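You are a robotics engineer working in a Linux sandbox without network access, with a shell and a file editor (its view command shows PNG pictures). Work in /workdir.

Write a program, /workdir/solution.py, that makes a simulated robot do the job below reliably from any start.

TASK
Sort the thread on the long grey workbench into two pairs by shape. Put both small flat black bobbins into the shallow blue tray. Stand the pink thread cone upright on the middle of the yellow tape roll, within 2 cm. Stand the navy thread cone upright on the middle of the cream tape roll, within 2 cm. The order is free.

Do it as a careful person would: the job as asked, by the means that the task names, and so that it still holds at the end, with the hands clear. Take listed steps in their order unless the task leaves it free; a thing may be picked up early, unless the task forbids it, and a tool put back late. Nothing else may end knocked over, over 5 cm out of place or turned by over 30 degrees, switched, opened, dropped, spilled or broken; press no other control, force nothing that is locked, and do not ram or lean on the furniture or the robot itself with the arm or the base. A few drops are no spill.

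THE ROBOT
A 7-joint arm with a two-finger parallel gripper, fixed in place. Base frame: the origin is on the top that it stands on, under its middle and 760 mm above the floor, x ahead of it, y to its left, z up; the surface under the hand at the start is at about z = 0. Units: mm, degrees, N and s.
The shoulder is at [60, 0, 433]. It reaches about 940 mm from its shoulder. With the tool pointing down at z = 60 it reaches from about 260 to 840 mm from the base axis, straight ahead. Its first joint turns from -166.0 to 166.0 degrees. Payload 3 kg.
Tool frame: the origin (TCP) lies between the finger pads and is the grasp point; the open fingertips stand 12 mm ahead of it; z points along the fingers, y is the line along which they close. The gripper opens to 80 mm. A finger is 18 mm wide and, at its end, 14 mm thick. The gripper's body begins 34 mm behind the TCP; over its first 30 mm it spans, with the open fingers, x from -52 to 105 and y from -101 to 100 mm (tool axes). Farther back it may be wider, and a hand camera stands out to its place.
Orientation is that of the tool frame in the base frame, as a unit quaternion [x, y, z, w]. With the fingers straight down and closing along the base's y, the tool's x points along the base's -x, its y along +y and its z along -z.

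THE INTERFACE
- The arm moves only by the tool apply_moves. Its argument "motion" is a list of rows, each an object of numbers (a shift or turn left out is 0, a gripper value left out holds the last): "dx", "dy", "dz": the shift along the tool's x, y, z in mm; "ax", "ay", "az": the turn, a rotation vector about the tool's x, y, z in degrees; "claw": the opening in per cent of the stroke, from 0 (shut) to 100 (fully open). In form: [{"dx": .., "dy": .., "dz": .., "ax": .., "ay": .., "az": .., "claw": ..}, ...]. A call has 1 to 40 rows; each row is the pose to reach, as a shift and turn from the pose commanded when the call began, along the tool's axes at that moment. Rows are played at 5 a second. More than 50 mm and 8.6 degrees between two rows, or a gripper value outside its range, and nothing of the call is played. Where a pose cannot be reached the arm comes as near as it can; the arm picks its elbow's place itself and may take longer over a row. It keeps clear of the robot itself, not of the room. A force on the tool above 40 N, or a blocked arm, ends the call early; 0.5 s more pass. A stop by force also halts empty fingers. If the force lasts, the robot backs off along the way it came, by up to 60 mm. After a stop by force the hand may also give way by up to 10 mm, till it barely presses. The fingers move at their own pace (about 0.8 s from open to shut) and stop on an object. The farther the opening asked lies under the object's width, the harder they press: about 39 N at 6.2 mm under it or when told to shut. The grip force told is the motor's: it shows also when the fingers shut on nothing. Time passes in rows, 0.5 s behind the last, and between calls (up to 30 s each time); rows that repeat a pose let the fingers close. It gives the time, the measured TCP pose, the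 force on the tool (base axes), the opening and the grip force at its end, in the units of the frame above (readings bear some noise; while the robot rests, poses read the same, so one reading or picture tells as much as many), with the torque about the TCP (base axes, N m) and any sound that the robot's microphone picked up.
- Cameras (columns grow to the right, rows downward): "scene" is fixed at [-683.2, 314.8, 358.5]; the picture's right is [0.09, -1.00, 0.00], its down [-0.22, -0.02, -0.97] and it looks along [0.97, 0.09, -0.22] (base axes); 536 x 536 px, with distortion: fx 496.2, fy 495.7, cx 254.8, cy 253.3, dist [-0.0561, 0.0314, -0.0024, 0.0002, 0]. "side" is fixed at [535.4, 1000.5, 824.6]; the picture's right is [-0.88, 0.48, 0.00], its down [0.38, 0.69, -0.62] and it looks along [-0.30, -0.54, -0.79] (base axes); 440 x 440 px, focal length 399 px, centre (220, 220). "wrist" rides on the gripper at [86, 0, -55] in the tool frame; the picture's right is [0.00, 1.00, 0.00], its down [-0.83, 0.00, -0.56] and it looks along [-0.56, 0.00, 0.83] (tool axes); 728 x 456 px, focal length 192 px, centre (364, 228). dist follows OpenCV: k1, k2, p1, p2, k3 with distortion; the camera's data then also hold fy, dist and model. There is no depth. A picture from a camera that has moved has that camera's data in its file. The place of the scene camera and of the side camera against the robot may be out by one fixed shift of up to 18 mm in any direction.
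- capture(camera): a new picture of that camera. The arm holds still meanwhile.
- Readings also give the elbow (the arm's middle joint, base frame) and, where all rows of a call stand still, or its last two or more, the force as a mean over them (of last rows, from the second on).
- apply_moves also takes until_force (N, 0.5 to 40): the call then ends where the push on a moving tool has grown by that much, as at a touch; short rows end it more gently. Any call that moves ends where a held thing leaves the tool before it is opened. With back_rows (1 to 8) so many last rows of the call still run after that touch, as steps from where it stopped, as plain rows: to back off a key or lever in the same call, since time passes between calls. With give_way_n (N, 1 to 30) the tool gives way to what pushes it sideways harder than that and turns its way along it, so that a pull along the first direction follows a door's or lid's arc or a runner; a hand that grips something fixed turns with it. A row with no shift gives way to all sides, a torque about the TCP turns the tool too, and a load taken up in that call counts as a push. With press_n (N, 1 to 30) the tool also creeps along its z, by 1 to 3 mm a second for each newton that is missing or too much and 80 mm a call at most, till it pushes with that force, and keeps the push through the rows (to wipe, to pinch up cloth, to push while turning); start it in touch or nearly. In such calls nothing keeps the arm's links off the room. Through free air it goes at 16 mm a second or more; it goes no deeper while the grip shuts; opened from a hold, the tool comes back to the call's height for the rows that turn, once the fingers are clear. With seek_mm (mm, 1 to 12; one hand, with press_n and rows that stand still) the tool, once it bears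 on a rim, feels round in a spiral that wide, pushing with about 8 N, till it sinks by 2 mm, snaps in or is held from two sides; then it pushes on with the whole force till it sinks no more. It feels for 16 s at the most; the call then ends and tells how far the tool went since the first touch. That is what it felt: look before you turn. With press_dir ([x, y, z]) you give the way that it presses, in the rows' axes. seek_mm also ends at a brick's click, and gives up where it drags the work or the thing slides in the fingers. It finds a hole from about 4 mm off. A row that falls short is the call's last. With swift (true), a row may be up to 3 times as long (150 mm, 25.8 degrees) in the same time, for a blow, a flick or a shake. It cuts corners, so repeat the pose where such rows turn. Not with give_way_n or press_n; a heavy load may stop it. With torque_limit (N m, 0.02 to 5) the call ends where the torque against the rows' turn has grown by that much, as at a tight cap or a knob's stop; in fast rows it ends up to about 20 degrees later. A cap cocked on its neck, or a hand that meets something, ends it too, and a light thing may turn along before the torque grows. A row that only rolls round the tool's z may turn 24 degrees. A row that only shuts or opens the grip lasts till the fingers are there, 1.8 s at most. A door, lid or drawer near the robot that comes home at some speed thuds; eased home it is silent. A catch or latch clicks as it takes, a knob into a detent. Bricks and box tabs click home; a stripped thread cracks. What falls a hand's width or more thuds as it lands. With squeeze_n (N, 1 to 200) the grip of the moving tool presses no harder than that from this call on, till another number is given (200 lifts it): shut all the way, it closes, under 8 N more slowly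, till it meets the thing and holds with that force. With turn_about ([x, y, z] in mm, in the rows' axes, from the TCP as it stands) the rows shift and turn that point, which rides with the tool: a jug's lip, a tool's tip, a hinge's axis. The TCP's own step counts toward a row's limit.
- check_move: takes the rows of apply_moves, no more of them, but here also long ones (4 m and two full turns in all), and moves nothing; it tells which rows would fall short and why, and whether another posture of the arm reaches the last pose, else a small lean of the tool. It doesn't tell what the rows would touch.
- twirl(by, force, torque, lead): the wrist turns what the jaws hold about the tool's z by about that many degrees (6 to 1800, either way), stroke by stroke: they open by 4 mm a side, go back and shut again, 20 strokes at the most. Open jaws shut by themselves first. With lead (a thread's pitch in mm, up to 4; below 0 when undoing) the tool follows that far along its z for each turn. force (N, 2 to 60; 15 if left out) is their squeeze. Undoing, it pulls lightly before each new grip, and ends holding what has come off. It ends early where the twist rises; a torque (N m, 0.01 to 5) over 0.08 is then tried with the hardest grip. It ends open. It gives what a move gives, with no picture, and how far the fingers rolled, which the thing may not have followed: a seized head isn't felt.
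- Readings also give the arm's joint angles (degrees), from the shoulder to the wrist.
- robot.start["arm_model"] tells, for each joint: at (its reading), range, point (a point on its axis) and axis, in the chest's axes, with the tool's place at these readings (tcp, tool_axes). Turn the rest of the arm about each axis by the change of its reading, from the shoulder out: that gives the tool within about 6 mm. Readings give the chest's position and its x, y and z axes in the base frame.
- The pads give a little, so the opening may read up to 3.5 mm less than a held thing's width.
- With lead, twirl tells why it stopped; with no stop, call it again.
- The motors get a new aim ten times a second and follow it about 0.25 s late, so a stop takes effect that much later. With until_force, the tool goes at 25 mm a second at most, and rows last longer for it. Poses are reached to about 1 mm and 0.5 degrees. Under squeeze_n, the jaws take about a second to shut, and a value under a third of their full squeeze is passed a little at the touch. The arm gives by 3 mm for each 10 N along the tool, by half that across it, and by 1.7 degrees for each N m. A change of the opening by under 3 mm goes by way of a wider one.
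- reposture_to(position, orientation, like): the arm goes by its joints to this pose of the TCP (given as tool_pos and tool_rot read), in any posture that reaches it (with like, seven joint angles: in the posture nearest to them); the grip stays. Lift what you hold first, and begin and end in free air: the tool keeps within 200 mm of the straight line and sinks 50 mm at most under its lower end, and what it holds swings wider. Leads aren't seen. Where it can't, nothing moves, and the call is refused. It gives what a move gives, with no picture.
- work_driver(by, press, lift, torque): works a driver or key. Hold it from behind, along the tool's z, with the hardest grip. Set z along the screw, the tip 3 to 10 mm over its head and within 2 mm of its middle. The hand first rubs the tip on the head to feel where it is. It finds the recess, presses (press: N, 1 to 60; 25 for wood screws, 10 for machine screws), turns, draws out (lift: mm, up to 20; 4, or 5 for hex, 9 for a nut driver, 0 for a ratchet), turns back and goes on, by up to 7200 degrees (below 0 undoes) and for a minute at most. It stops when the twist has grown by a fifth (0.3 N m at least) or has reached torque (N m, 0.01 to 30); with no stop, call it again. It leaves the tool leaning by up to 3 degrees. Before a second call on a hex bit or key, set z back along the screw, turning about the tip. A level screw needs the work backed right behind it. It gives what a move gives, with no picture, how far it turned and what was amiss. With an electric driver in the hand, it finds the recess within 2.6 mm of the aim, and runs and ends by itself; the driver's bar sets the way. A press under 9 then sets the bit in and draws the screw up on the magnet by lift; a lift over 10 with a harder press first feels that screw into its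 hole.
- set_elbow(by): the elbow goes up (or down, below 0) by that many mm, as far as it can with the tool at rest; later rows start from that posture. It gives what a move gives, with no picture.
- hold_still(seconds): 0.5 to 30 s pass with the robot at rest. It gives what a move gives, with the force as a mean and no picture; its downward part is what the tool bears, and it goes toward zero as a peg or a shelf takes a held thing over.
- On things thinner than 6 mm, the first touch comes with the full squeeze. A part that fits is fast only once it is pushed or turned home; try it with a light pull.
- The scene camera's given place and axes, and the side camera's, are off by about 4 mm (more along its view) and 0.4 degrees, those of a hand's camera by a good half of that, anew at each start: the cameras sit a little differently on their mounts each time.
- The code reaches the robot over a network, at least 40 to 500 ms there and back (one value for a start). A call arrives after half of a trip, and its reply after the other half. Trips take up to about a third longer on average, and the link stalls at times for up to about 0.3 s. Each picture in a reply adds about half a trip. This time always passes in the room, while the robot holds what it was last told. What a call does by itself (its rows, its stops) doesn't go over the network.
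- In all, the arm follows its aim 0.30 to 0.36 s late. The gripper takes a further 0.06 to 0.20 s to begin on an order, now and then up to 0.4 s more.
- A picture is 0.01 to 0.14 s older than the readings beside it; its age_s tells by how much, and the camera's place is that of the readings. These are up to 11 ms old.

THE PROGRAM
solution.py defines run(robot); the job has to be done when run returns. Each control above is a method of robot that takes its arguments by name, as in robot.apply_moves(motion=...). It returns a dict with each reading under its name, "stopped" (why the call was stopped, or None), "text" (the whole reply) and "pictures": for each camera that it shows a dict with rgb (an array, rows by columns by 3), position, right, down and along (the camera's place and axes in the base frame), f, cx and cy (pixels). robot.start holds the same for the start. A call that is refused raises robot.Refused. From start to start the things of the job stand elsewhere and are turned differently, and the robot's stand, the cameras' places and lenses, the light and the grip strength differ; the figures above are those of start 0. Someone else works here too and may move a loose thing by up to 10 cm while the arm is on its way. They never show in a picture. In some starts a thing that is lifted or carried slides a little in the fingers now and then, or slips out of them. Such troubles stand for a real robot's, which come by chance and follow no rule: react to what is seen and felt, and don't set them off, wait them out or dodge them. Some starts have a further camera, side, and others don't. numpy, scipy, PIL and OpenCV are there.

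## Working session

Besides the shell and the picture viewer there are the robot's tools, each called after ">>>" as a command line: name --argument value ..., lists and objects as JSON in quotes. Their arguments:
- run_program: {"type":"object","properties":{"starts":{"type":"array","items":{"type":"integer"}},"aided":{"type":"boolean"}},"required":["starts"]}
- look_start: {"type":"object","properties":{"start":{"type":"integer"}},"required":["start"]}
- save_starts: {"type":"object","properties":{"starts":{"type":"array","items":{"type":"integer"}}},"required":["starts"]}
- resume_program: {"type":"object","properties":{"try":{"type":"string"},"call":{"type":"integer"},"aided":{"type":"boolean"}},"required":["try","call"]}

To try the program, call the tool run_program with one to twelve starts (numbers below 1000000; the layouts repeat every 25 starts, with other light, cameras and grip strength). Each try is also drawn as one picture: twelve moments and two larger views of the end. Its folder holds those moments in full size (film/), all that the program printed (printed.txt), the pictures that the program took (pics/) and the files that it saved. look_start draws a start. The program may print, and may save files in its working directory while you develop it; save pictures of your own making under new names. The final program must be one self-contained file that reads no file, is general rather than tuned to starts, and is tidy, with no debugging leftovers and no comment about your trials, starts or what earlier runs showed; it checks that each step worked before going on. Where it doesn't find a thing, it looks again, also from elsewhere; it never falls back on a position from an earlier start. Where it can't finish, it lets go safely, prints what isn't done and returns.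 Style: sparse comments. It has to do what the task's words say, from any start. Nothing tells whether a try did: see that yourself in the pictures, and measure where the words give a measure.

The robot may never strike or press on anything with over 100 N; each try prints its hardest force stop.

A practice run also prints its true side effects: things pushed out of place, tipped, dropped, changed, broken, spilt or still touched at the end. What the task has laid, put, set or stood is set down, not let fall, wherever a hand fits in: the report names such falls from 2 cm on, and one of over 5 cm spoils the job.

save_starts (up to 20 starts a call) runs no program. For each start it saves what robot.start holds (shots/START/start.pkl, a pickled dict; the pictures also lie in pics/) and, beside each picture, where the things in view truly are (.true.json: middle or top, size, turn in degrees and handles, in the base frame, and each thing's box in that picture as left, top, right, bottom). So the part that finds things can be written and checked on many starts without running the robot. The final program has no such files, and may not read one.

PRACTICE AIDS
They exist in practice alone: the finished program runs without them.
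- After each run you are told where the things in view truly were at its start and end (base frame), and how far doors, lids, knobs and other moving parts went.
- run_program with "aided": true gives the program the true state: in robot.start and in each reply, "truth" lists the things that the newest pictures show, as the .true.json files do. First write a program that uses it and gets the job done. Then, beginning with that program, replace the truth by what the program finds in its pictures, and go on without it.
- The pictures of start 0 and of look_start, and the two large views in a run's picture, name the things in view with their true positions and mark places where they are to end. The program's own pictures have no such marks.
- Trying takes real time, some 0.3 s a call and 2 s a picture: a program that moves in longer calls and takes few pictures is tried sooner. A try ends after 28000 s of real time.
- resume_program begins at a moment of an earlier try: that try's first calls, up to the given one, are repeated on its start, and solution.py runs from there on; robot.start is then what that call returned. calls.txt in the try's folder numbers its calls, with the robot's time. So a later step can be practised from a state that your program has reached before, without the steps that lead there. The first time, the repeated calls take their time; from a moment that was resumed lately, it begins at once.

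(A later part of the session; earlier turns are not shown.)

View /workdir/pics/all_side.png

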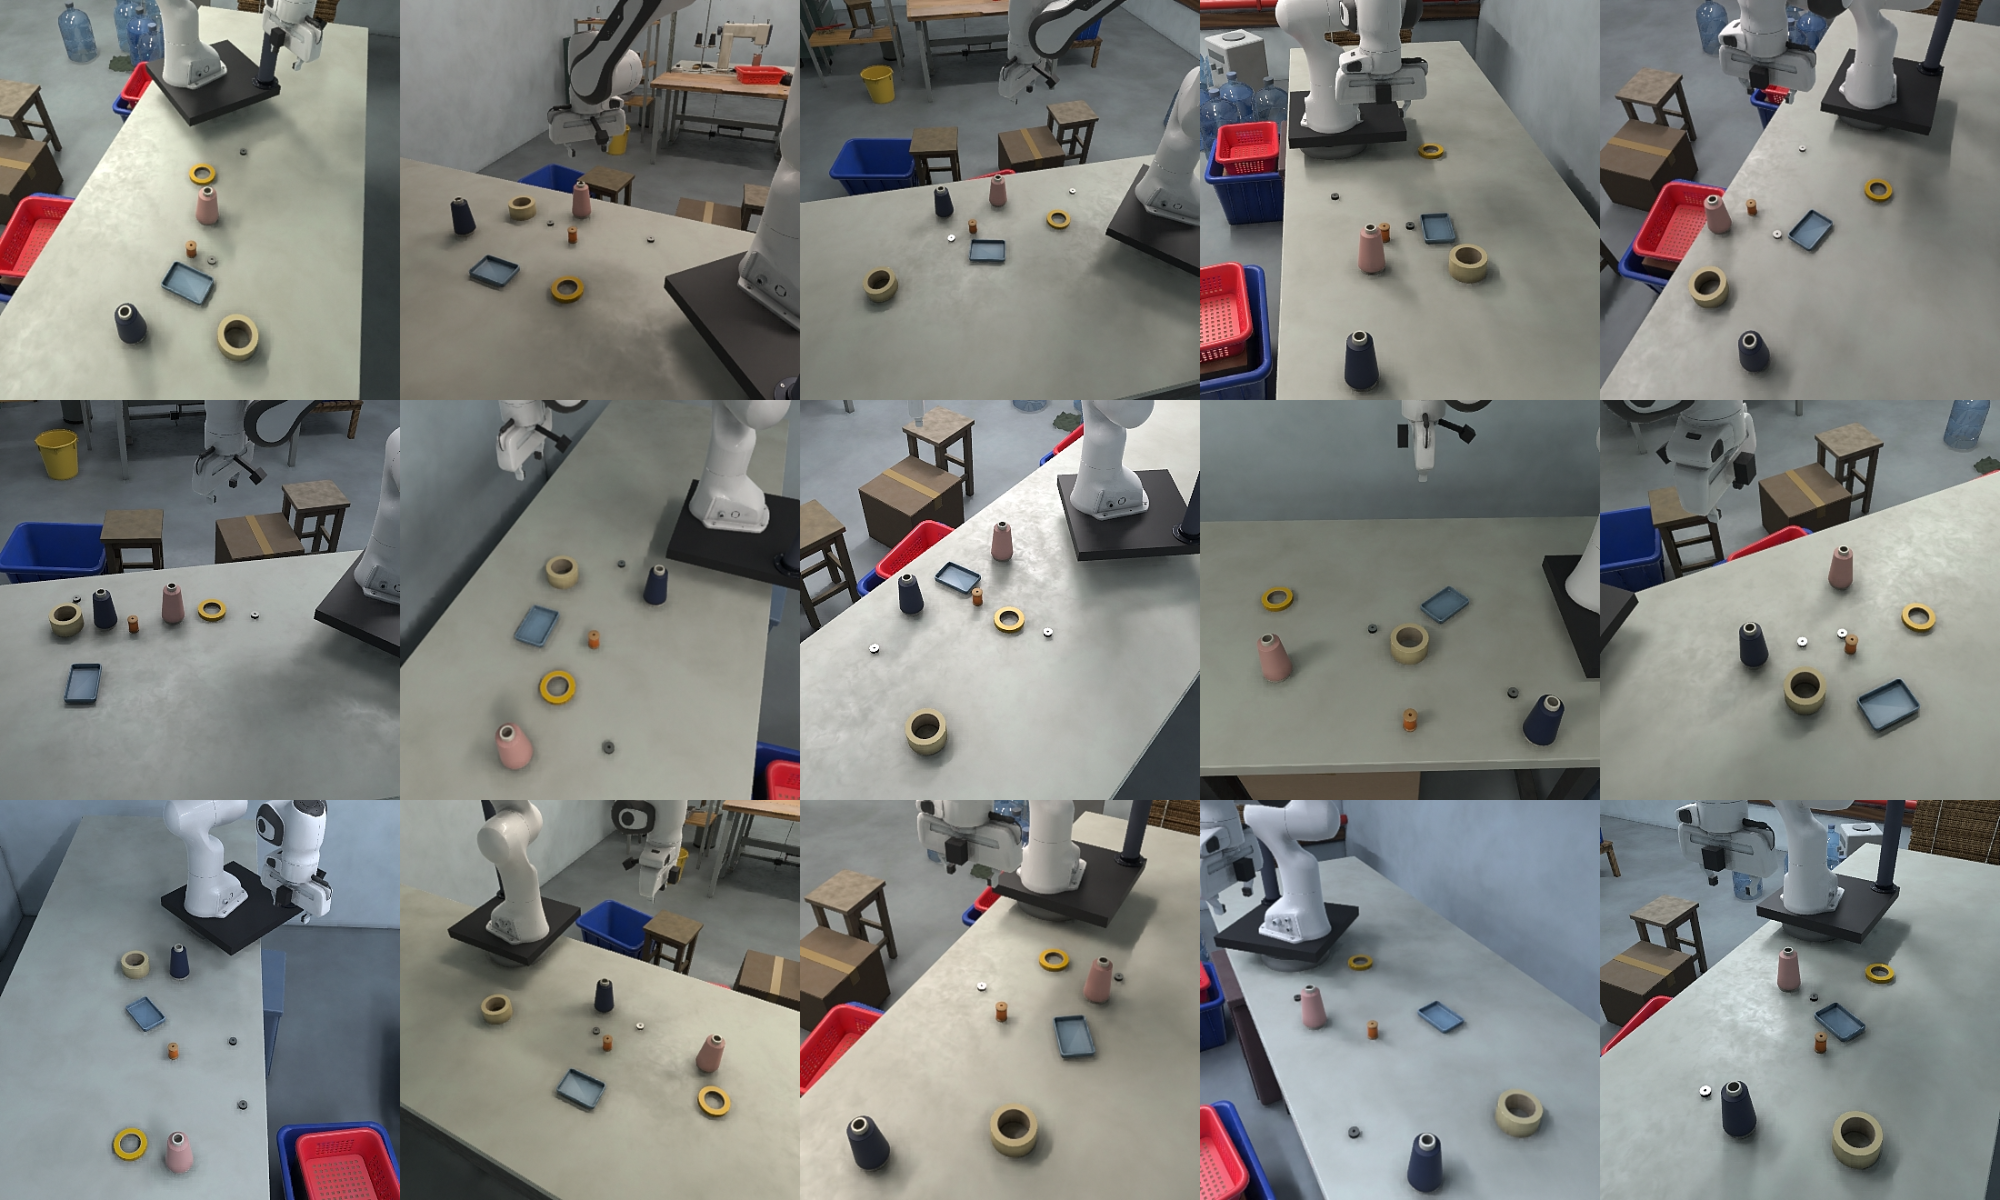

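View /workdir/pics/all_scene.png

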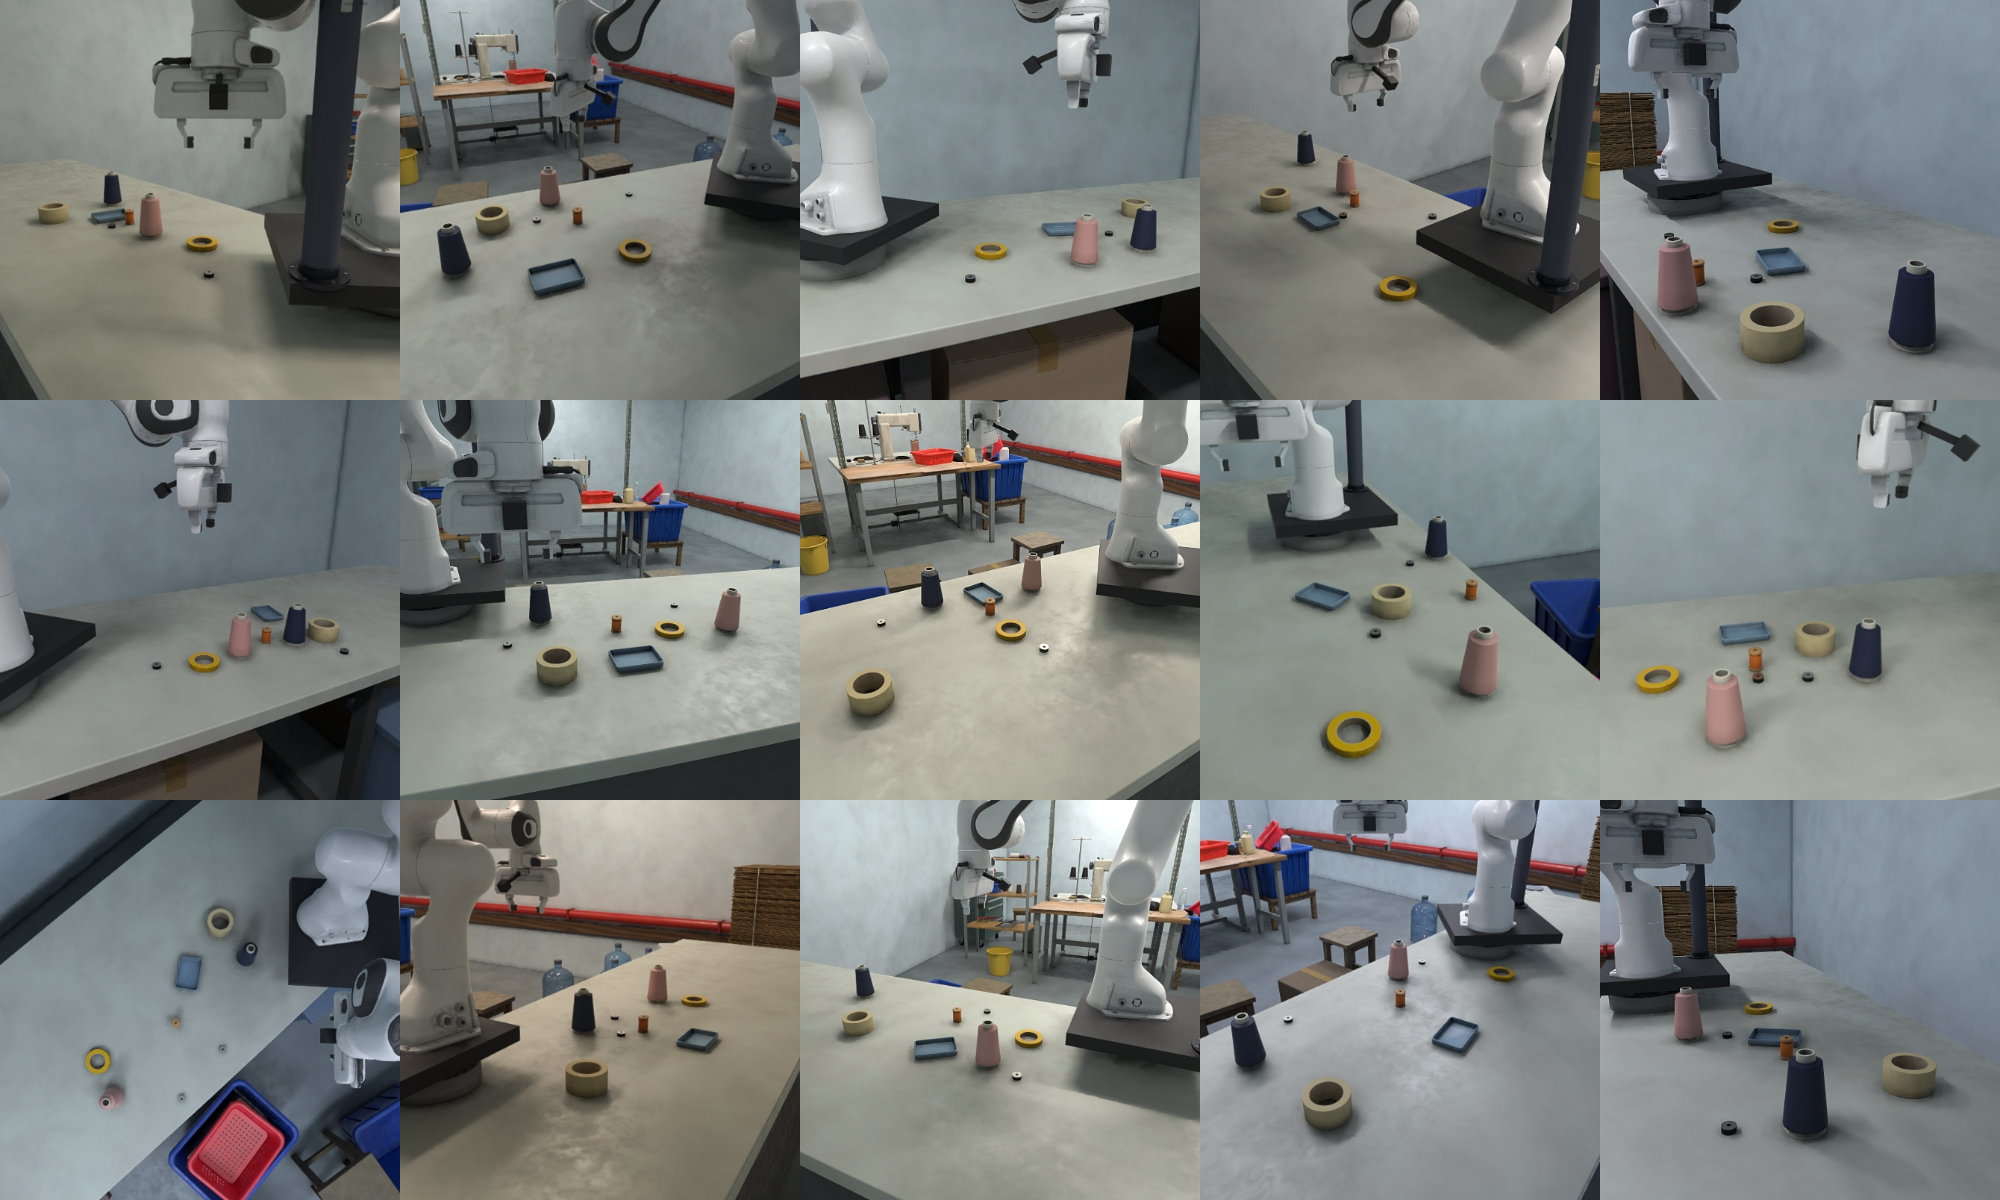

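View /workdir/pics/all_wrist.png

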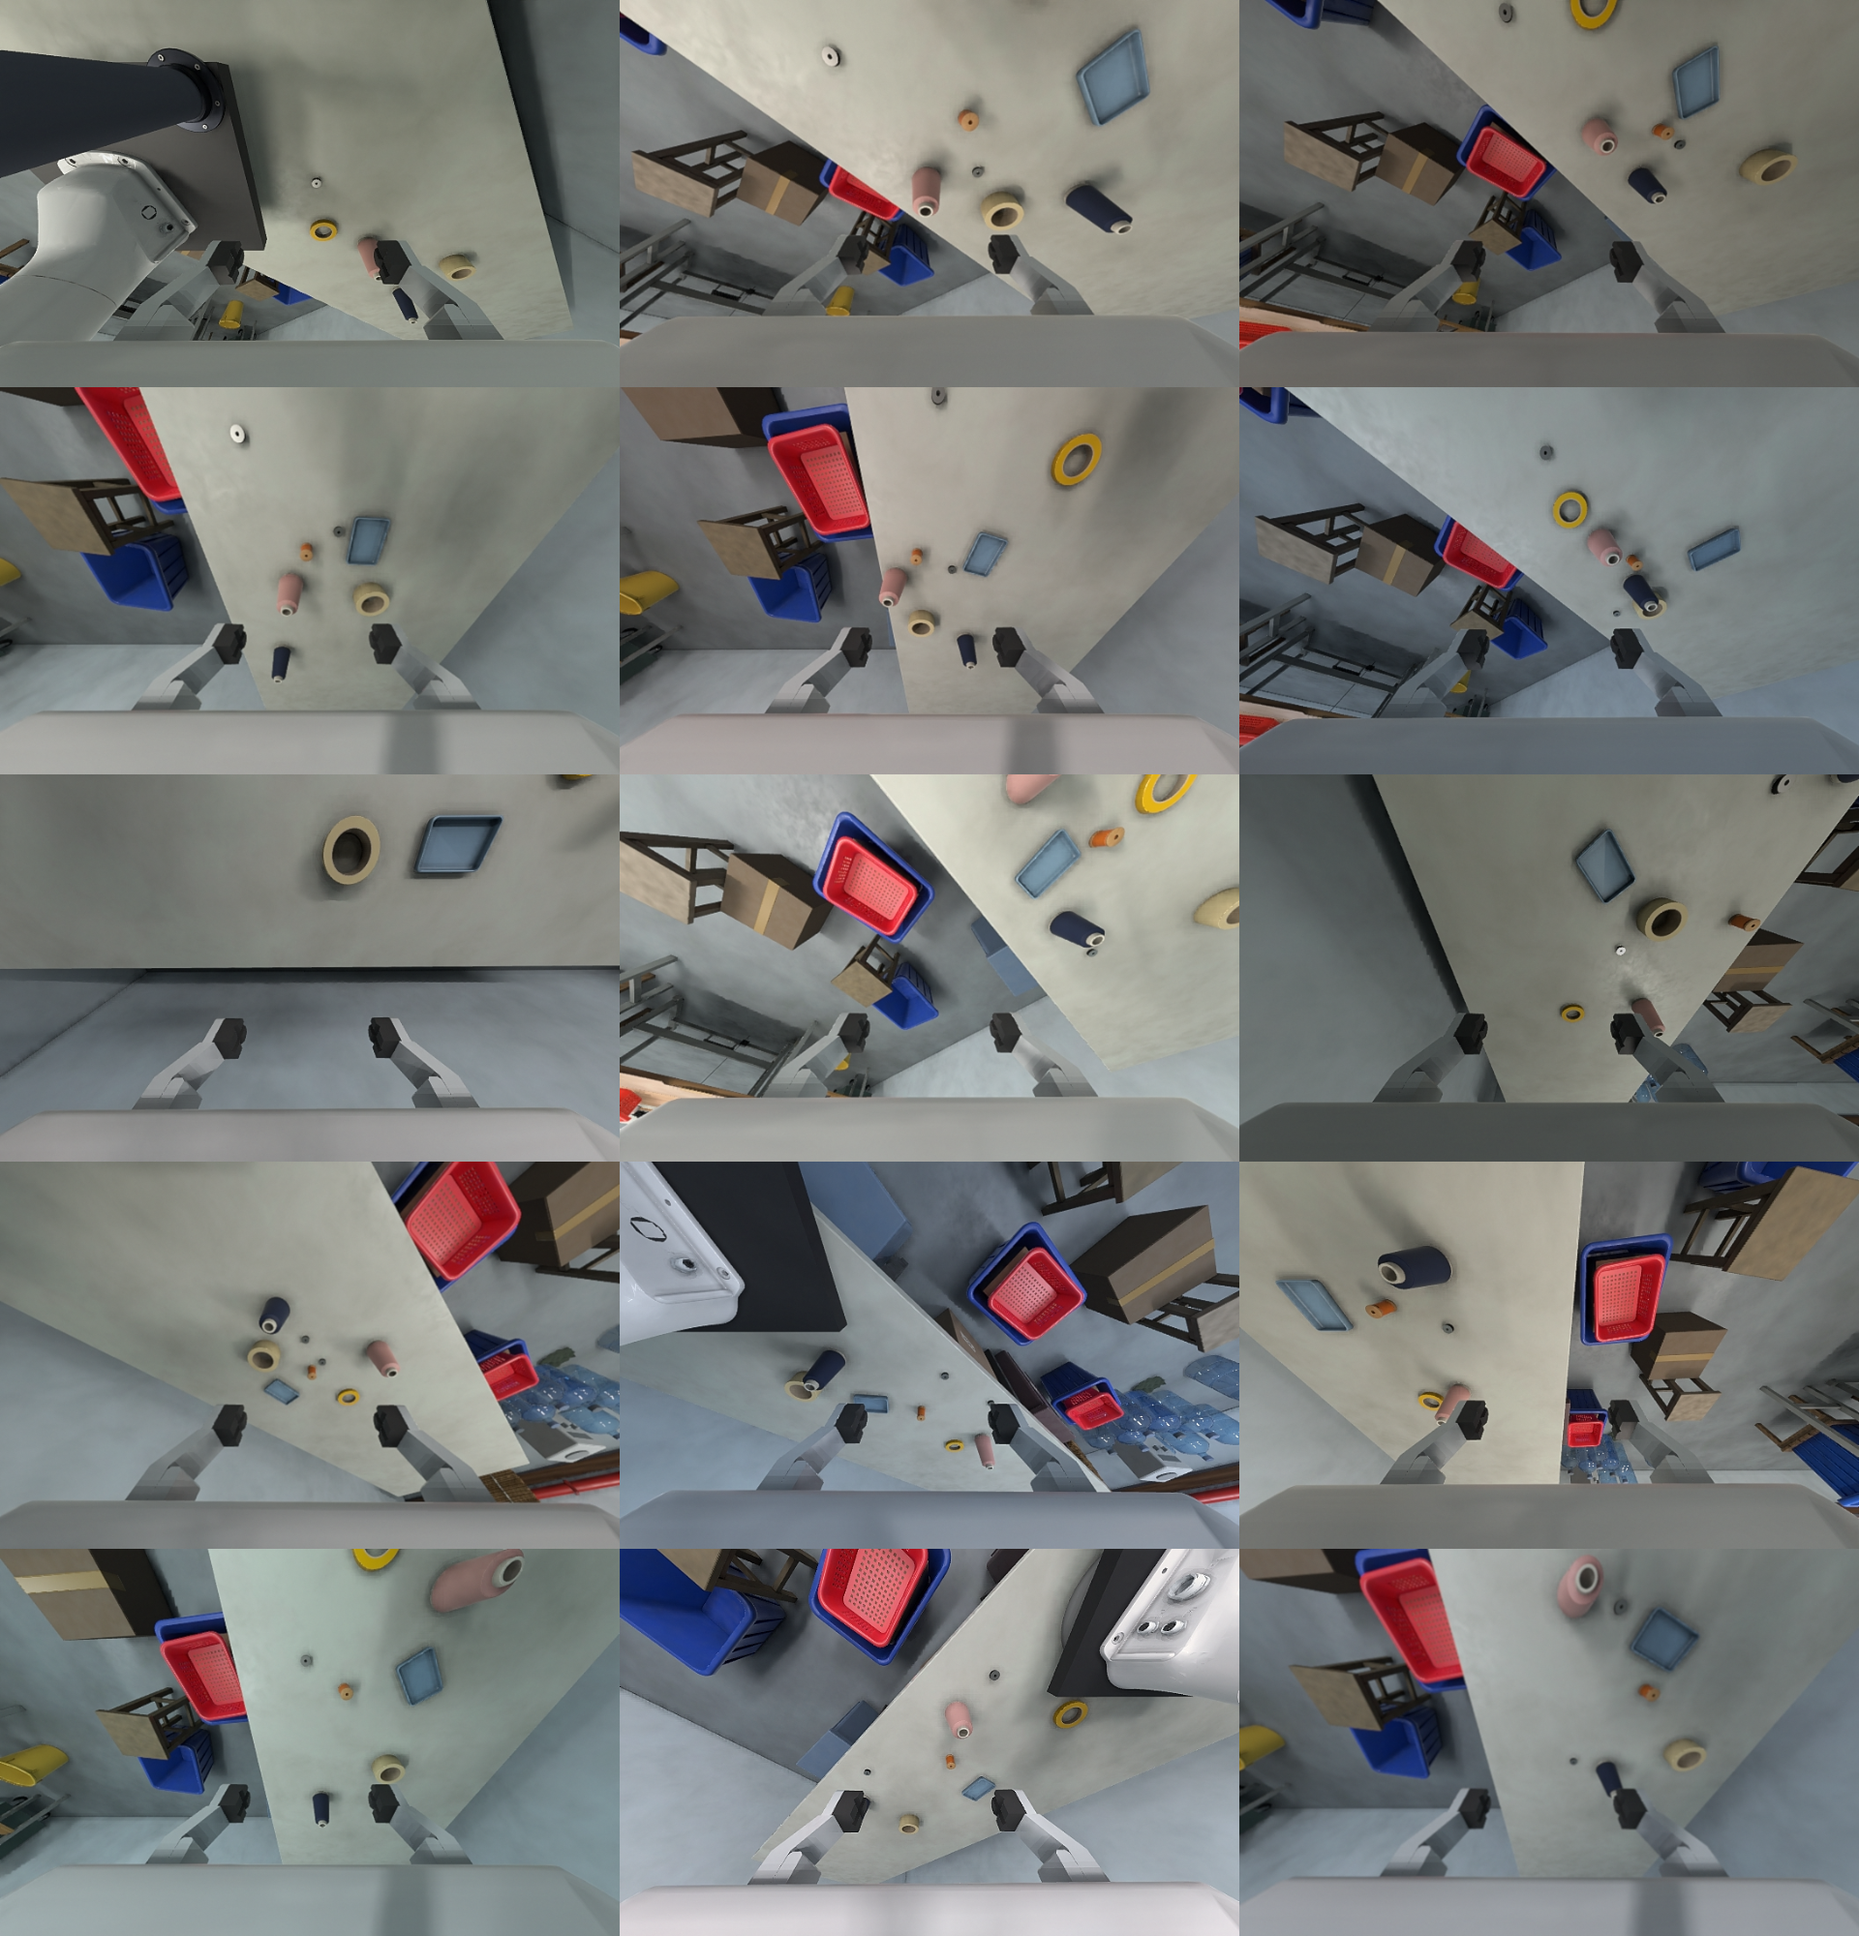

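```bash
cd /workdir; python3 -c "
import pickle,json,glob,numpy as np,cv2
def g(i,c): return pickle.load(open(f'shots/{i}/start.pkl','rb'))['pictures'][c]['rgb'][:,:,::-1]
def z(im,x,y,w,h,s): return cv2.resize(im[y:y+h,x:x+w],None,fx=s,fy=s,interpolation=cv2.INTER_CUBIC)
a=z(g(4,'scene'),40,260,450,250,3)
b=np.hstack([z(g(9,'scene'),250,0,200,170,3),z(g(0,'scene'),170,40,250,170,3)])
cv2.imwrite('pics/z.png',np.vstack([a,b]))
for i in range(15):
    s=pickle.load(open(f'shots/{i}/start.pkl','rb')); m=s['arm_model']; print(m['point'][0],m['range'])
"
```

```text
[60.0, 0.0, 0.0] [[-164.0, 164.0], [-99.0, 99.0], [-164.0, 164.0], [6.0, 174.0], [-164.0, 164.0], [-33.0, 179.0], [-209.0, 119.0]]
[60.0, 0.0, 0.0] [[-164.0, 164.0], [-99.0, 99.0], [-164.0, 164.0], [6.0, 174.0], [-164.0, 164.0], [-33.0, 179.0], [-209.0, 119.0]]
[60.0, 0.0, 0.0] [[-164.0, 164.0], [-99.0, 99.0], [-164.0, 164.0], [6.0, 174.0], [-164.0, 164.0], [-33.0, 179.0], [-209.0, 119.0]]
[60.0, 0.0, 0.0] [[-164.0, 164.0], [-99.0, 99.0], [-164.0, 164.0], [6.0, 174.0], [-164.0, 164.0], [-33.0, 179.0], [-209.0, 119.0]]
[60.0, 0.0, 0.0] [[-164.0, 164.0], [-99.0, 99.0], [-164.0, 164.0], [6.0, 174.0], [-164.0, 164.0], [-33.0, 179.0], [-209.0, 119.0]]
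[60.0, 0.0, 0.0] [[-164.0, 164.0], [-99.0, 99.0], [-164.0, 164.0], [6.0, 174.0], [-164.0, 164.0], [-33.0, 179.0], [-209.0, 119.0]]
[60.0, 0.0, 0.0] [[-164.0, 164.0], [-99.0, 99.0], [-164.0, 164.0], [6.0, 174.0], [-164.0, 164.0], [-33.0, 179.0], [-209.0, 119.0]]
[60.0, 0.0, 0.0] [[-164.0, 164.0], [-99.0, 99.0], [-164.0, 164.0], [6.0, 174.0], [-164.0, 164.0], [-33.0, 179.0], [-209.0, 119.0]]
[60.0, 0.0, 0.0] [[-164.0, 164.0], [-99.0, 99.0], [-164.0, 164.0], [6.0, 174.0], [-164.0, 164.0], [-33.0, 179.0], [-209.0, 119.0]]
[60.0, 0.0, 0.0] [[-164.0, 164.0], [-99.0, 99.0], [-164.0, 164.0], [6.0, 174.0], [-164.0, 164.0], [-33.0, 179.0], [-209.0, 119.0]]
[60.0, 0.0, 0.0] [[-164.0, 164.0], [-99.0, 99.0], [-164.0, 164.0], [6.0, 174.0], [-164.0, 164.0], [-33.0, 179.0], [-209.0, 119.0]]
[60.0, 0.0, 0.0] [[-164.0, 164.0], [-99.0, 99.0], [-164.0, 164.0], [6.0, 174.0], [-164.0, 164.0], [-33.0, 179.0], [-209.0, 119.0]]
[60.0, 0.0, 0.0] [[-164.0, 164.0], [-99.0, 99.0], [-164.0, 164.0], [6.0, 174.0], [-164.0, 164.0], [-33.0, 179.0], [-209.0, 119.0]]
[60.0, 0.0, 0.0] [[-164.0, 164.0], [-99.0, 99.0], [-164.0, 164.0], [6.0, 174.0], [-164.0, 164.0], [-33.0, 179.0], [-209.0, 119.0]]
[60.0, 0.0, 0.0] [[-164.0, 164.0], [-99.0, 99.0], [-164.0, 164.0], [6.0, 174.0], [-164.0, 164.0], [-33.0, 179.0], [-209.0, 119.0]]
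```

View /workdir/pics/z.png

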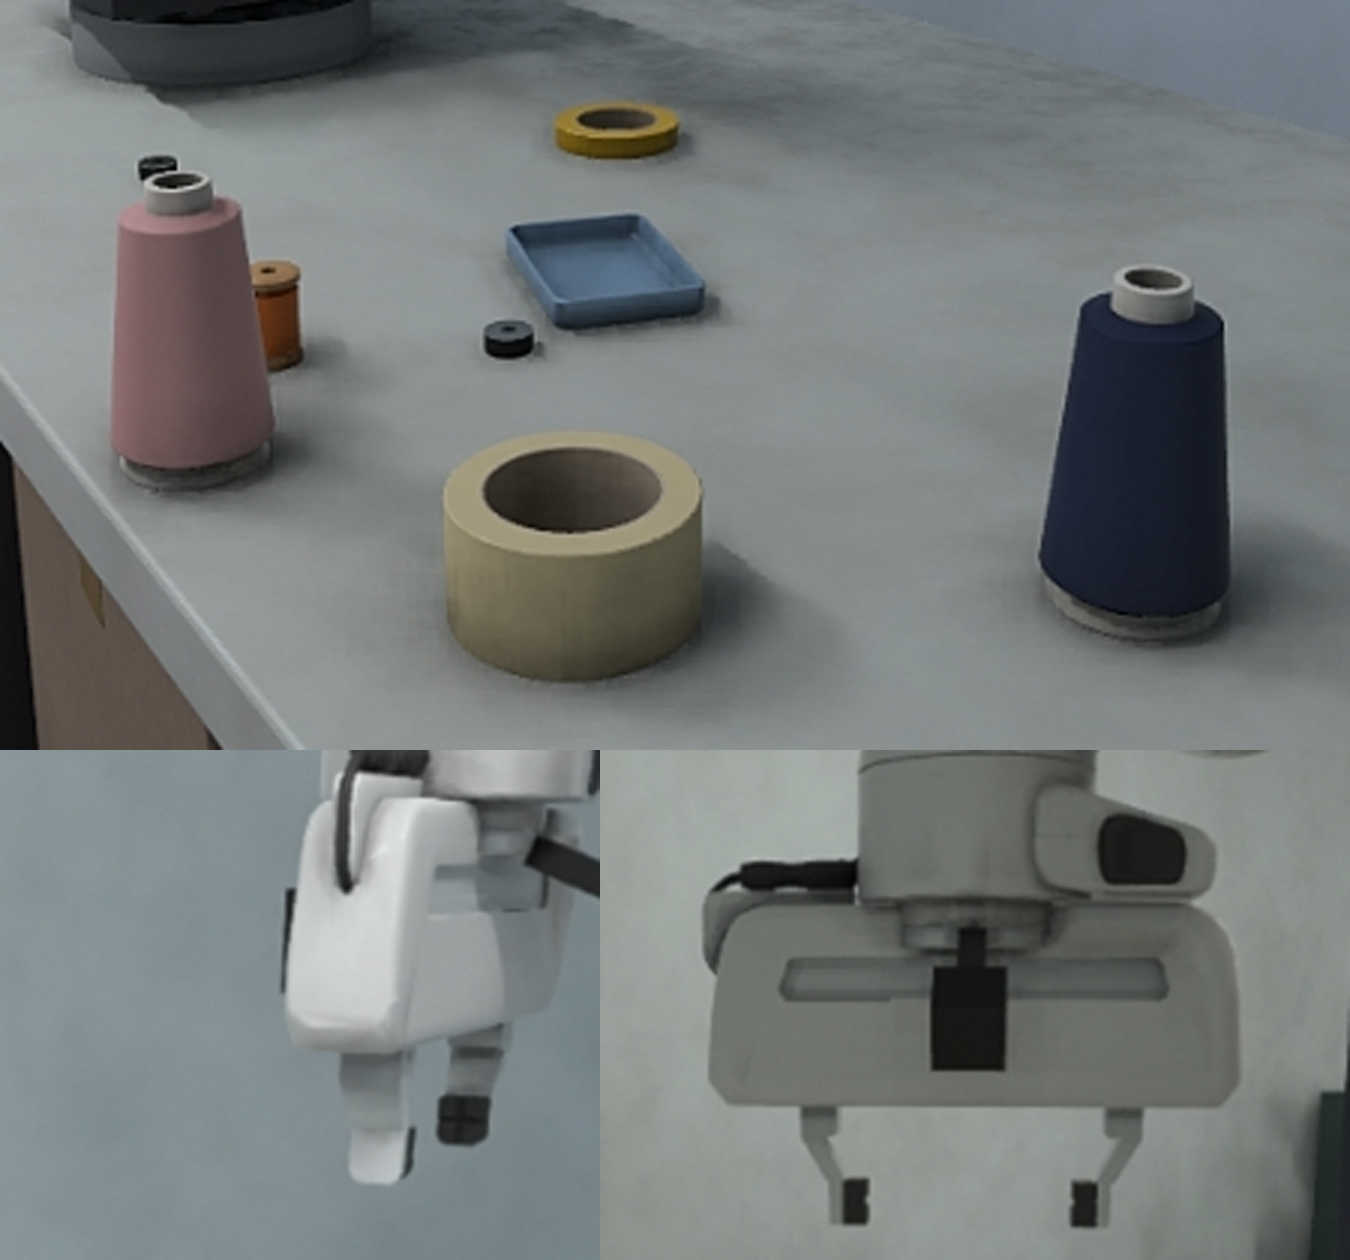

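>>> save_starts --starts '[15,16,17,18,19,20,21,22,23,24,25,30,55,38,63,1003,1005,1013]'

```text
shots/15: start.pkl, pics/000_scene.true.json, pics/000_wrist.true.json, pics/000_side.true.json
shots/16: start.pkl, pics/000_scene.true.json, pics/000_wrist.true.json, pics/000_side.true.json
shots/17: start.pkl, pics/000_scene.true.json, pics/000_wrist.true.json, pics/000_side.true.json
shots/18: start.pkl, pics/000_scene.true.json, pics/000_wrist.true.json, pics/000_side.true.json
shots/19: start.pkl, pics/000_scene.true.json, pics/000_wrist.true.json, pics/000_side.true.json
shots/20: start.pkl, pics/000_scene.true.json, pics/000_wrist.true.json, pics/000_side.true.json
shots/21: start.pkl, pics/000_scene.true.json, pics/000_wrist.true.json, pics/000_side.true.json
shots/22: start.pkl, pics/000_scene.true.json, pics/000_wrist.true.json, pics/000_side.true.json
shots/23: start.pkl, pics/000_scene.true.json, pics/000_wrist.true.json, pics/000_side.true.json
shots/24: start.pkl, pics/000_scene.true.json, pics/000_wrist.true.json, pics/000_side.true.json
shots/25: start.pkl, pics/000_scene.true.json, pics/000_wrist.true.json, pics/000_side.true.json
shots/30: start.pkl, pics/000_scene.true.json, pics/000_wrist.true.json, pics/000_side.true.json
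shots/55: start.pkl, pics/000_scene.true.json, pics/000_wrist.true.json, pics/000_side.true.json
shots/38: start.pkl, pics/000_scene.true.json, pics/000_wrist.true.json, pics/000_side.true.json
shots/63: start.pkl, pics/000_scene.true.json, pics/000_wrist.true.json, pics/000_side.true.json
shots/1003: start.pkl, pics/000_scene.true.json, pics/000_wrist.true.json, pics/000_side.true.json
shots/1005: start.pkl, pics/000_scene.true.json, pics/000_wrist.true.json, pics/000_side.true.json
shots/1013: start.pkl, pics/000_scene.true.json, pics/000_wrist.true.json, pics/000_side.true.json
```

```bash
cd /workdir; mkdir -p dev; cat > dev/common.py <<'E'
import pickle,json,glob,os,numpy as np
def start(i): return pickle.load(open(f'/workdir/shots/{i}/start.pkl','rb'))
def truth(i):
    T={}
    for f in glob.glob(f'/workdir/shots/{i}/pics/*.true.json'):
        for t in json.load(open(f))['things']:
            c=t.get('centre',t.get('top')); T[(t['name'],tuple(c[:2]))]=t
    return [(k[0],np.array(k[1]),t['yaw']) for k,t in sorted(T.items())]
def ids(): return sorted(int(x) for x in os.listdir('/workdir/shots'))
E
cd dev; python3 -c "
from common import *
for i in ids():
    s=start(i)
    print(i,len(s['pictures']),np.round(s['tool_pos']).astype(int).tolist(),' '.join('%s:%.0f@%.0f'%(n[:4],np.hypot(p[0]-60,p[1]),np.degrees(np.arctan2(p[1],p[0]-60))) for n,p,y in truth(i)))
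"
```

```text
0 3 [-94, 322, 292] bobb:729@64 full:341@97 full:672@69 mask:873@71 navy:846@55 pink:536@70 yell:382@71
1 3 [498, 256, 264] bobb:655@57 full:337@19 full:626@35 mask:743@35 navy:836@47 pink:584@25 thre:517@39 yell:454@61
2 3 [513, 112, 367] bobb:563@49 full:267@8 full:667@42 mask:881@51 navy:695@32 pink:517@26 thre:596@39 yell:310@37
3 3 [454, 106, 309] bobb:505@28 full:261@-2 full:456@22 mask:664@24 navy:869@0 pink:564@6 thre:475@12 yell:303@80
4 3 [458, -159, 338] bobb:495@-3 full:256@-35 full:547@-11 mask:761@-14 navy:840@-2 pink:617@-25 thre:527@-22 yell:320@21
5 3 [421, 241, 358] bobb:818@56 full:340@44 full:841@35 mask:850@41 navy:747@42 pink:563@41 thre:673@44 yell:455@39
6 3 [499, 253, 297] bobb:603@56 full:727@84 full:300@46 mask:472@43 navy:320@74 pink:832@73 thre:534@69 yell:675@71
7 3 [538, -61, 365] bobb:451@25 full:443@64 full:745@34 mask:819@53 navy:602@28 pink:297@20 yell:452@51
8 3 [463, -168, 331] bobb:343@-9 full:301@43 full:520@2 mask:442@11 navy:351@57 pink:738@11 yell:771@-6
9 3 [379, 286, 364] bobb:699@15 full:534@31 full:630@31 mask:529@17 navy:423@29 pink:689@45 thre:638@27 yell:819@31
10 3 [104, 380, 316] bobb:441@25 full:509@57 full:711@56 mask:306@2 navy:244@29 pink:855@44 yell:832@36
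11 3 [476, 94, 306] bobb:600@-43 full:444@-30 full:515@-16 mask:311@-75 navy:381@-19 pink:730@-14 yell:805@-21
12 3 [473, 18, 341] bobb:495@33 full:344@59 full:379@1 mask:736@21 navy:848@4 pink:375@45 thre:452@13 yell:237@32
13 3 [126, -384, 365] bobb:514@-22 full:236@-73 full:712@-57 mask:837@-34 navy:846@-50 pink:348@-62 thre:453@-44 yell:169@1
14 3 [473, 47, 335] bobb:439@38 full:338@31 full:670@10 mask:754@35 navy:720@18 pink:288@18 thre:516@31 yell:309@69
15 3 [420, 326, 268] bobb:624@38 full:320@25 full:577@6 mask:737@16 navy:859@14 pink:268@55 thre:544@26 yell:503@52
16 3 [229, -425, 344] bobb:531@-73 full:466@-81 full:668@-74 mask:214@-101 navy:399@-60 pink:837@-59 thre:514@-61 yell:630@-52
17 3 [491, 269, 267] bobb:671@79 full:286@104 full:652@64 mask:832@72 navy:818@59 pink:609@54 thre:600@67 yell:338@81
18 3 [465, -208, 279] bobb:560@-10 full:201@36 full:744@-42 mask:720@-17 navy:779@-37 pink:332@-23 thre:489@-24 yell:319@-3
19 3 [484, -35, 290] bobb:744@56 full:248@25 full:590@20 mask:841@43 navy:598@37 pink:589@27 thre:503@38 yell:408@25
20 3 [378, 322, 264] bobb:606@12 full:349@45 full:570@31 mask:369@1 navy:453@30 pink:659@41 thre:539@25 yell:764@27
21 3 [300, -295, 286] bobb:478@-39 full:626@-17 full:777@3 mask:296@-65 navy:318@-24 pink:554@-23 thre:558@-15 yell:781@-6
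22 3 [436, -213, 335] bobb:553@-23 full:203@-16 full:615@6 mask:243@-62 navy:324@-38 pink:637@13 thre:532@-5 yell:873@-6
23 3 [312, 431, 346] bobb:631@9 full:425@30 full:698@37 mask:306@-3 navy:338@32 pink:609@34 yell:774@28
24 3 [378, 289, 369] bobb:500@25 full:331@30 full:523@37 mask:339@6 navy:375@50 pink:592@48 thre:481@38 yell:791@38
25 3 [458, 254, 302] bobb:729@64 full:341@97 full:672@69 mask:873@71 navy:846@55 pink:536@70 yell:382@71
30 3 [495, 262, 296] bobb:818@56 full:340@44 full:841@35 mask:850@41 navy:747@42 pink:563@41 thre:673@44 yell:455@39
38 3 [294, -386, 287] bobb:514@-22 full:236@-73 full:712@-57 mask:837@-34 navy:846@-50 pink:348@-62 thre:453@-44 yell:169@1
55 3 [470, 174, 342] bobb:818@56 full:340@44 full:841@35 mask:850@41 navy:747@42 pink:563@41 thre:673@44 yell:455@39
63 3 [474, -101, 315] bobb:514@-22 full:236@-73 full:712@-57 mask:837@-34 navy:846@-50 pink:348@-62 thre:453@-44 yell:169@1
1003 3 [555, 51, 294] bobb:505@28 full:261@-2 full:456@22 mask:664@24 navy:869@0 pink:564@6 thre:475@12 yell:303@80
1005 3 [370, 404, 344] bobb:818@56 full:340@44 full:841@35 mask:850@41 navy:747@42 pink:563@41 thre:673@44 yell:455@39
1013 3 [76, -462, 318] bobb:514@-22 full:236@-73 full:712@-57 mask:837@-34 navy:846@-50 pink:348@-62 yell:169@1
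```

```bash
cd /workdir/dev; cat >> common.py <<'E'
import cv2
def proj(p,X):
    d=np.asarray(X,float)-p['position']; z=d@p['along']; x=d@p['right']/z; y=d@p['down']/z
    if p.get('dist') is not None:
        k1,k2,p1,p2,k3=p['dist']; r2=x*x+y*y; g=1+k1*r2+k2*r2**2+k3*r2**3
        x,y=x*g+2*p1*x*y+p2*(r2+2*x*x),y*g+p1*(r2+2*y*y)+2*p2*x*y
    uv=np.stack([p['f']*x+p['cx'],p.get('fy',p['f'])*y+p['cy']],-1)-0.5
    uv[z<=1]=-1e4
    return uv
def ortho(p,x0,x1,y0,y1,z,s):
    xs=np.arange(x0,x1,s); ys=np.arange(y1,y0,-s)
    X,Y=np.meshgrid(xs,ys); uv=proj(p,np.stack([X,Y,X*0+z],-1)).astype(np.float32)
    return cv2.remap(np.ascontiguousarray(p['rgb'][:,:,::-1]),uv[...,0],uv[...,1],cv2.INTER_LINEAR)
E
python3 -c "
from common import *
print({(p.get('model'),c) for i in ids() for c,p in start(i)['pictures'].items()})
ims=[]
for i,c in [(10,'scene'),(0,'wrist'),(13,'wrist'),(4,'side'),(13,'side'),(16,'side')]:
    im=ortho(start(i)['pictures'][c],-300,300,-300,300,100,1.25)
    im=(255*(im/255.)**0.6).astype(np.uint8)
    for k in range(0,480,40):
        for l in range(0,480,40): cv2.circle(im,(k,l),1,(0,0,255) if k!=240 and l!=240 else (0,255,0),-1)
    ims.append(im)
cv2.imwrite('../pics/z.png',np.vstack([np.hstack(ims[:3]),np.hstack(ims[3:])]))
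"
```

```text
{(None, 'wrist'), ('radial', 'scene'), (None, 'side')}
```

View /workdir/pics/z.png

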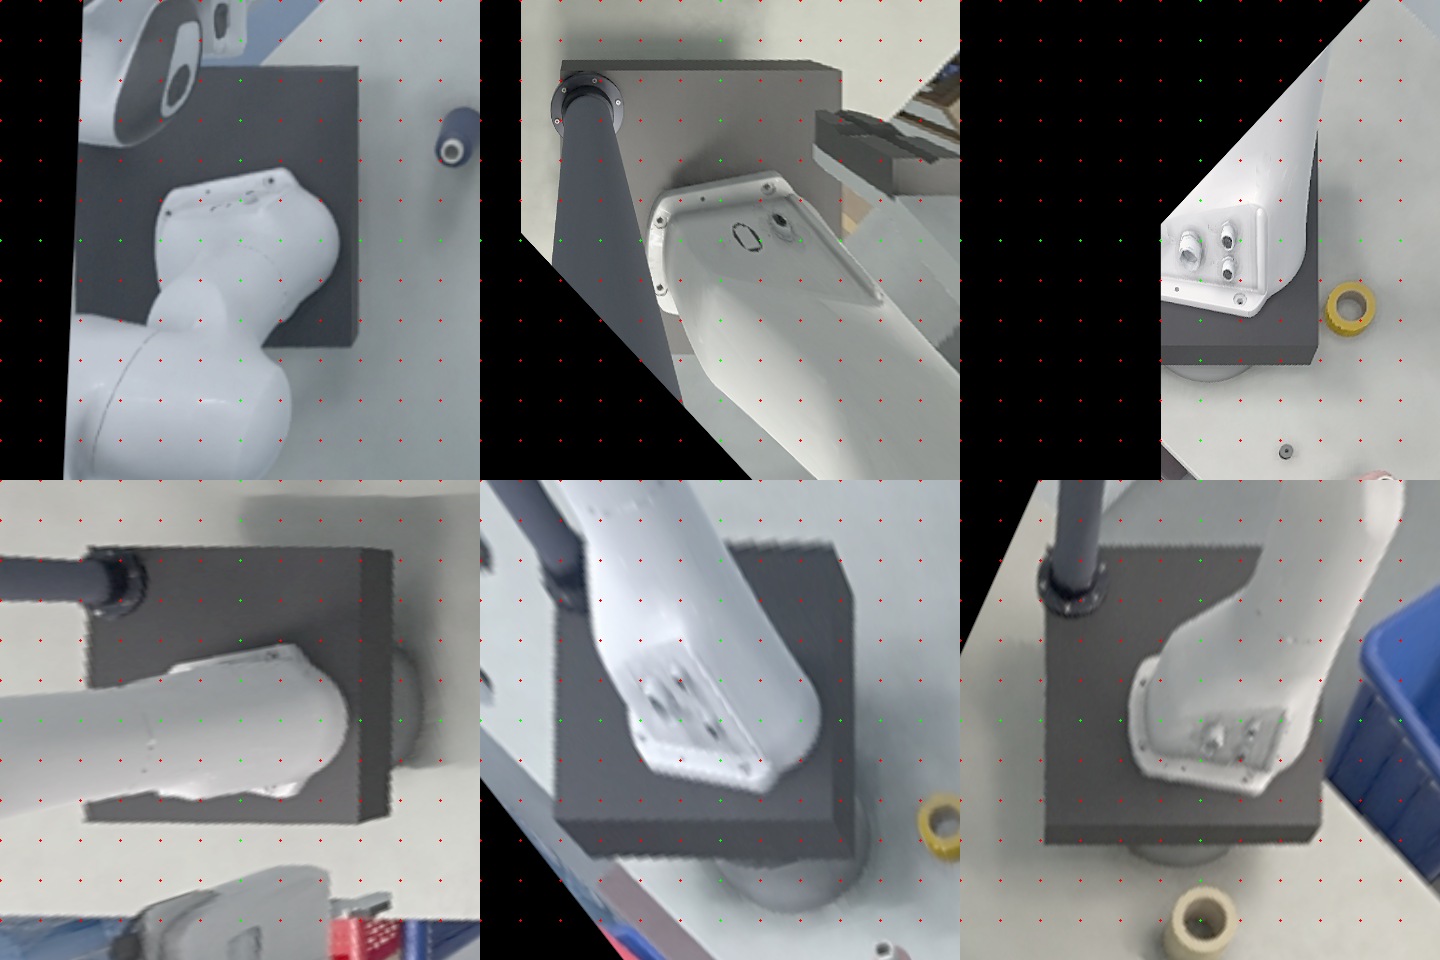

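```bash
cd /workdir; cat > dev/lib0.py <<'E'
import numpy as np, pickle
from scipy.spatial.transform import Rotation as Rot, Slerp
def frame(az,tilt=0,roll=0):
    return (Rot.from_euler('z',az,degrees=True)*Rot.from_euler('y',180-tilt,degrees=True)*Rot.from_euler('z',roll,degrees=True)).as_matrix()
class A:
    def __init__(s,robot):
        s.r=robot; s.last=robot.start; s.p=np.array(robot.start['tool_pos'],float); s.R=Rot.from_quat(robot.start['tool_rot']).as_matrix(); s.log=[]
    def rows(s,p,R,step=40,astep=8):
        d=s.R.T@(np.array(p)-s.p); w=Rot.from_matrix(s.R.T@R).as_rotvec(degrees=True)
        n=int(max(1,np.ceil(np.linalg.norm(d)/step),np.ceil(np.linalg.norm(w)/astep)))
        return [dict(zip(('dx','dy','dz','ax','ay','az'),map(float,np.r_[d,w]*k/n))) for k in range(1,n+1)]
    def go(s,p,R=None,step=40,show=False,**kw):
        R=s.R if R is None else R
        r=s.r.apply_moves(motion=s.rows(p,R,step),**kw); s.last=r
        if show: print(r['text'], [k for k in r], list(r['pictures']))
        e=np.array(r['tool_pos'])-p
        print('go',np.round(p),'err',np.round(e,1),'ang',round(np.degrees((Rot.from_quat(r['tool_rot']).inv()*Rot.from_matrix(R)).magnitude()),2),r['stopped'],r['wrist_force'],r['finger_gap'],r['joint angles'],r['t'])
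        if r['stopped'] or np.linalg.norm(e)>5: s.p=np.array(r['tool_pos'],float); s.R=Rot.from_quat(r['tool_rot']).as_matrix()
        else: s.p=np.array(p,float); s.R=R
        return r
    def claw(s,c,n=1,**kw):
        r=s.r.apply_moves(motion=[{'claw':c}]*n,**kw); s.last=r
        print('claw',c,r['finger_gap'],r['grip_force'],r['wrist_force'],r['tool_pos'],r['t']); return r
    def cap(s,c,tag=''):
        r=s.r.capture(camera=c); s.log.append((tag,c,r,{k:v for k,v in s.last.items() if k!='pictures'})); return r
    def save(s): pickle.dump(s.log,open('log.pkl','wb'))
E
cat dev/lib0.py - > solution.py <<'E'
def run(robot):
    a=A(robot)
    print(robot.start['truth'][:1])
    P={'tray':(555,-22,10),'bob':(598,-100,10),'cream':(797,-190,45),'pink':(621,-257,110),'spool':(550,-194,45),'yellow':(358,117,14)}
    first=True
    for k in ['yellow','tray','bob','spool','pink','cream']:
        x,y,z=P[k]
        for az in (-50,40):
            R=frame(az); p=np.array([x,y,150.])+(-R[:,0]*40 if k!='cream' else R[:,0]*10)
            a.go(p,R,show=first); r=a.cap('wrist',k)
            if first: print(r['text'],list(r))
            first=False
        if k=='yellow':
            a.go([x,y,50.]); a.cap('wrist',k); a.go([x,y,150.])
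        if k=='cream':
            a.go([x,y,95.]); a.cap('wrist',k); a.go([x,y,150.])
    R=frame(-25)
    print(robot.check_move(motion=a.rows([1000,0,50],R,step=200,astep=90)))
    print(robot.check_move(motion=a.rows([600,0,150],R,step=200,astep=90)))
    a.go([621,-257,150],R); a.go([621,-257,82],R,step=15); a.cap('wrist','around')
    a.claw(0,squeeze_n=20); a.claw(0,3); a.cap('wrist','held')
    a.go([621,-257,250],R,step=20); print(robot.hold_still(seconds=1)['text']); a.cap('wrist','held')
    a.go([850,-300,340],frame(-22,45)); a.cap('scene','under');a.cap('wrist','held')
    a.go([880,-310,330],frame(-22,75)); a.cap('scene','under');a.cap('wrist','held')
    a.go([780,-290,340],frame(-22,0)); a.cap('scene','side');a.cap('wrist','held')
    a.go([797,-190,190],R); a.cap('wrist','over'); a.go([797,-190,82+45+12],R,step=15); a.cap('wrist','over')
    a.go([797,-190,82+45-15],R,step=2,until_force=3,show=True); a.cap('scene','placed'); a.cap('wrist','placed')
    a.claw(100); a.go([797,-190,220],R,step=15); a.cap('scene','placed'); r=a.cap('wrist','placed'); print(r['truth'])
    a.save()
E
```

```text
(no output)
```

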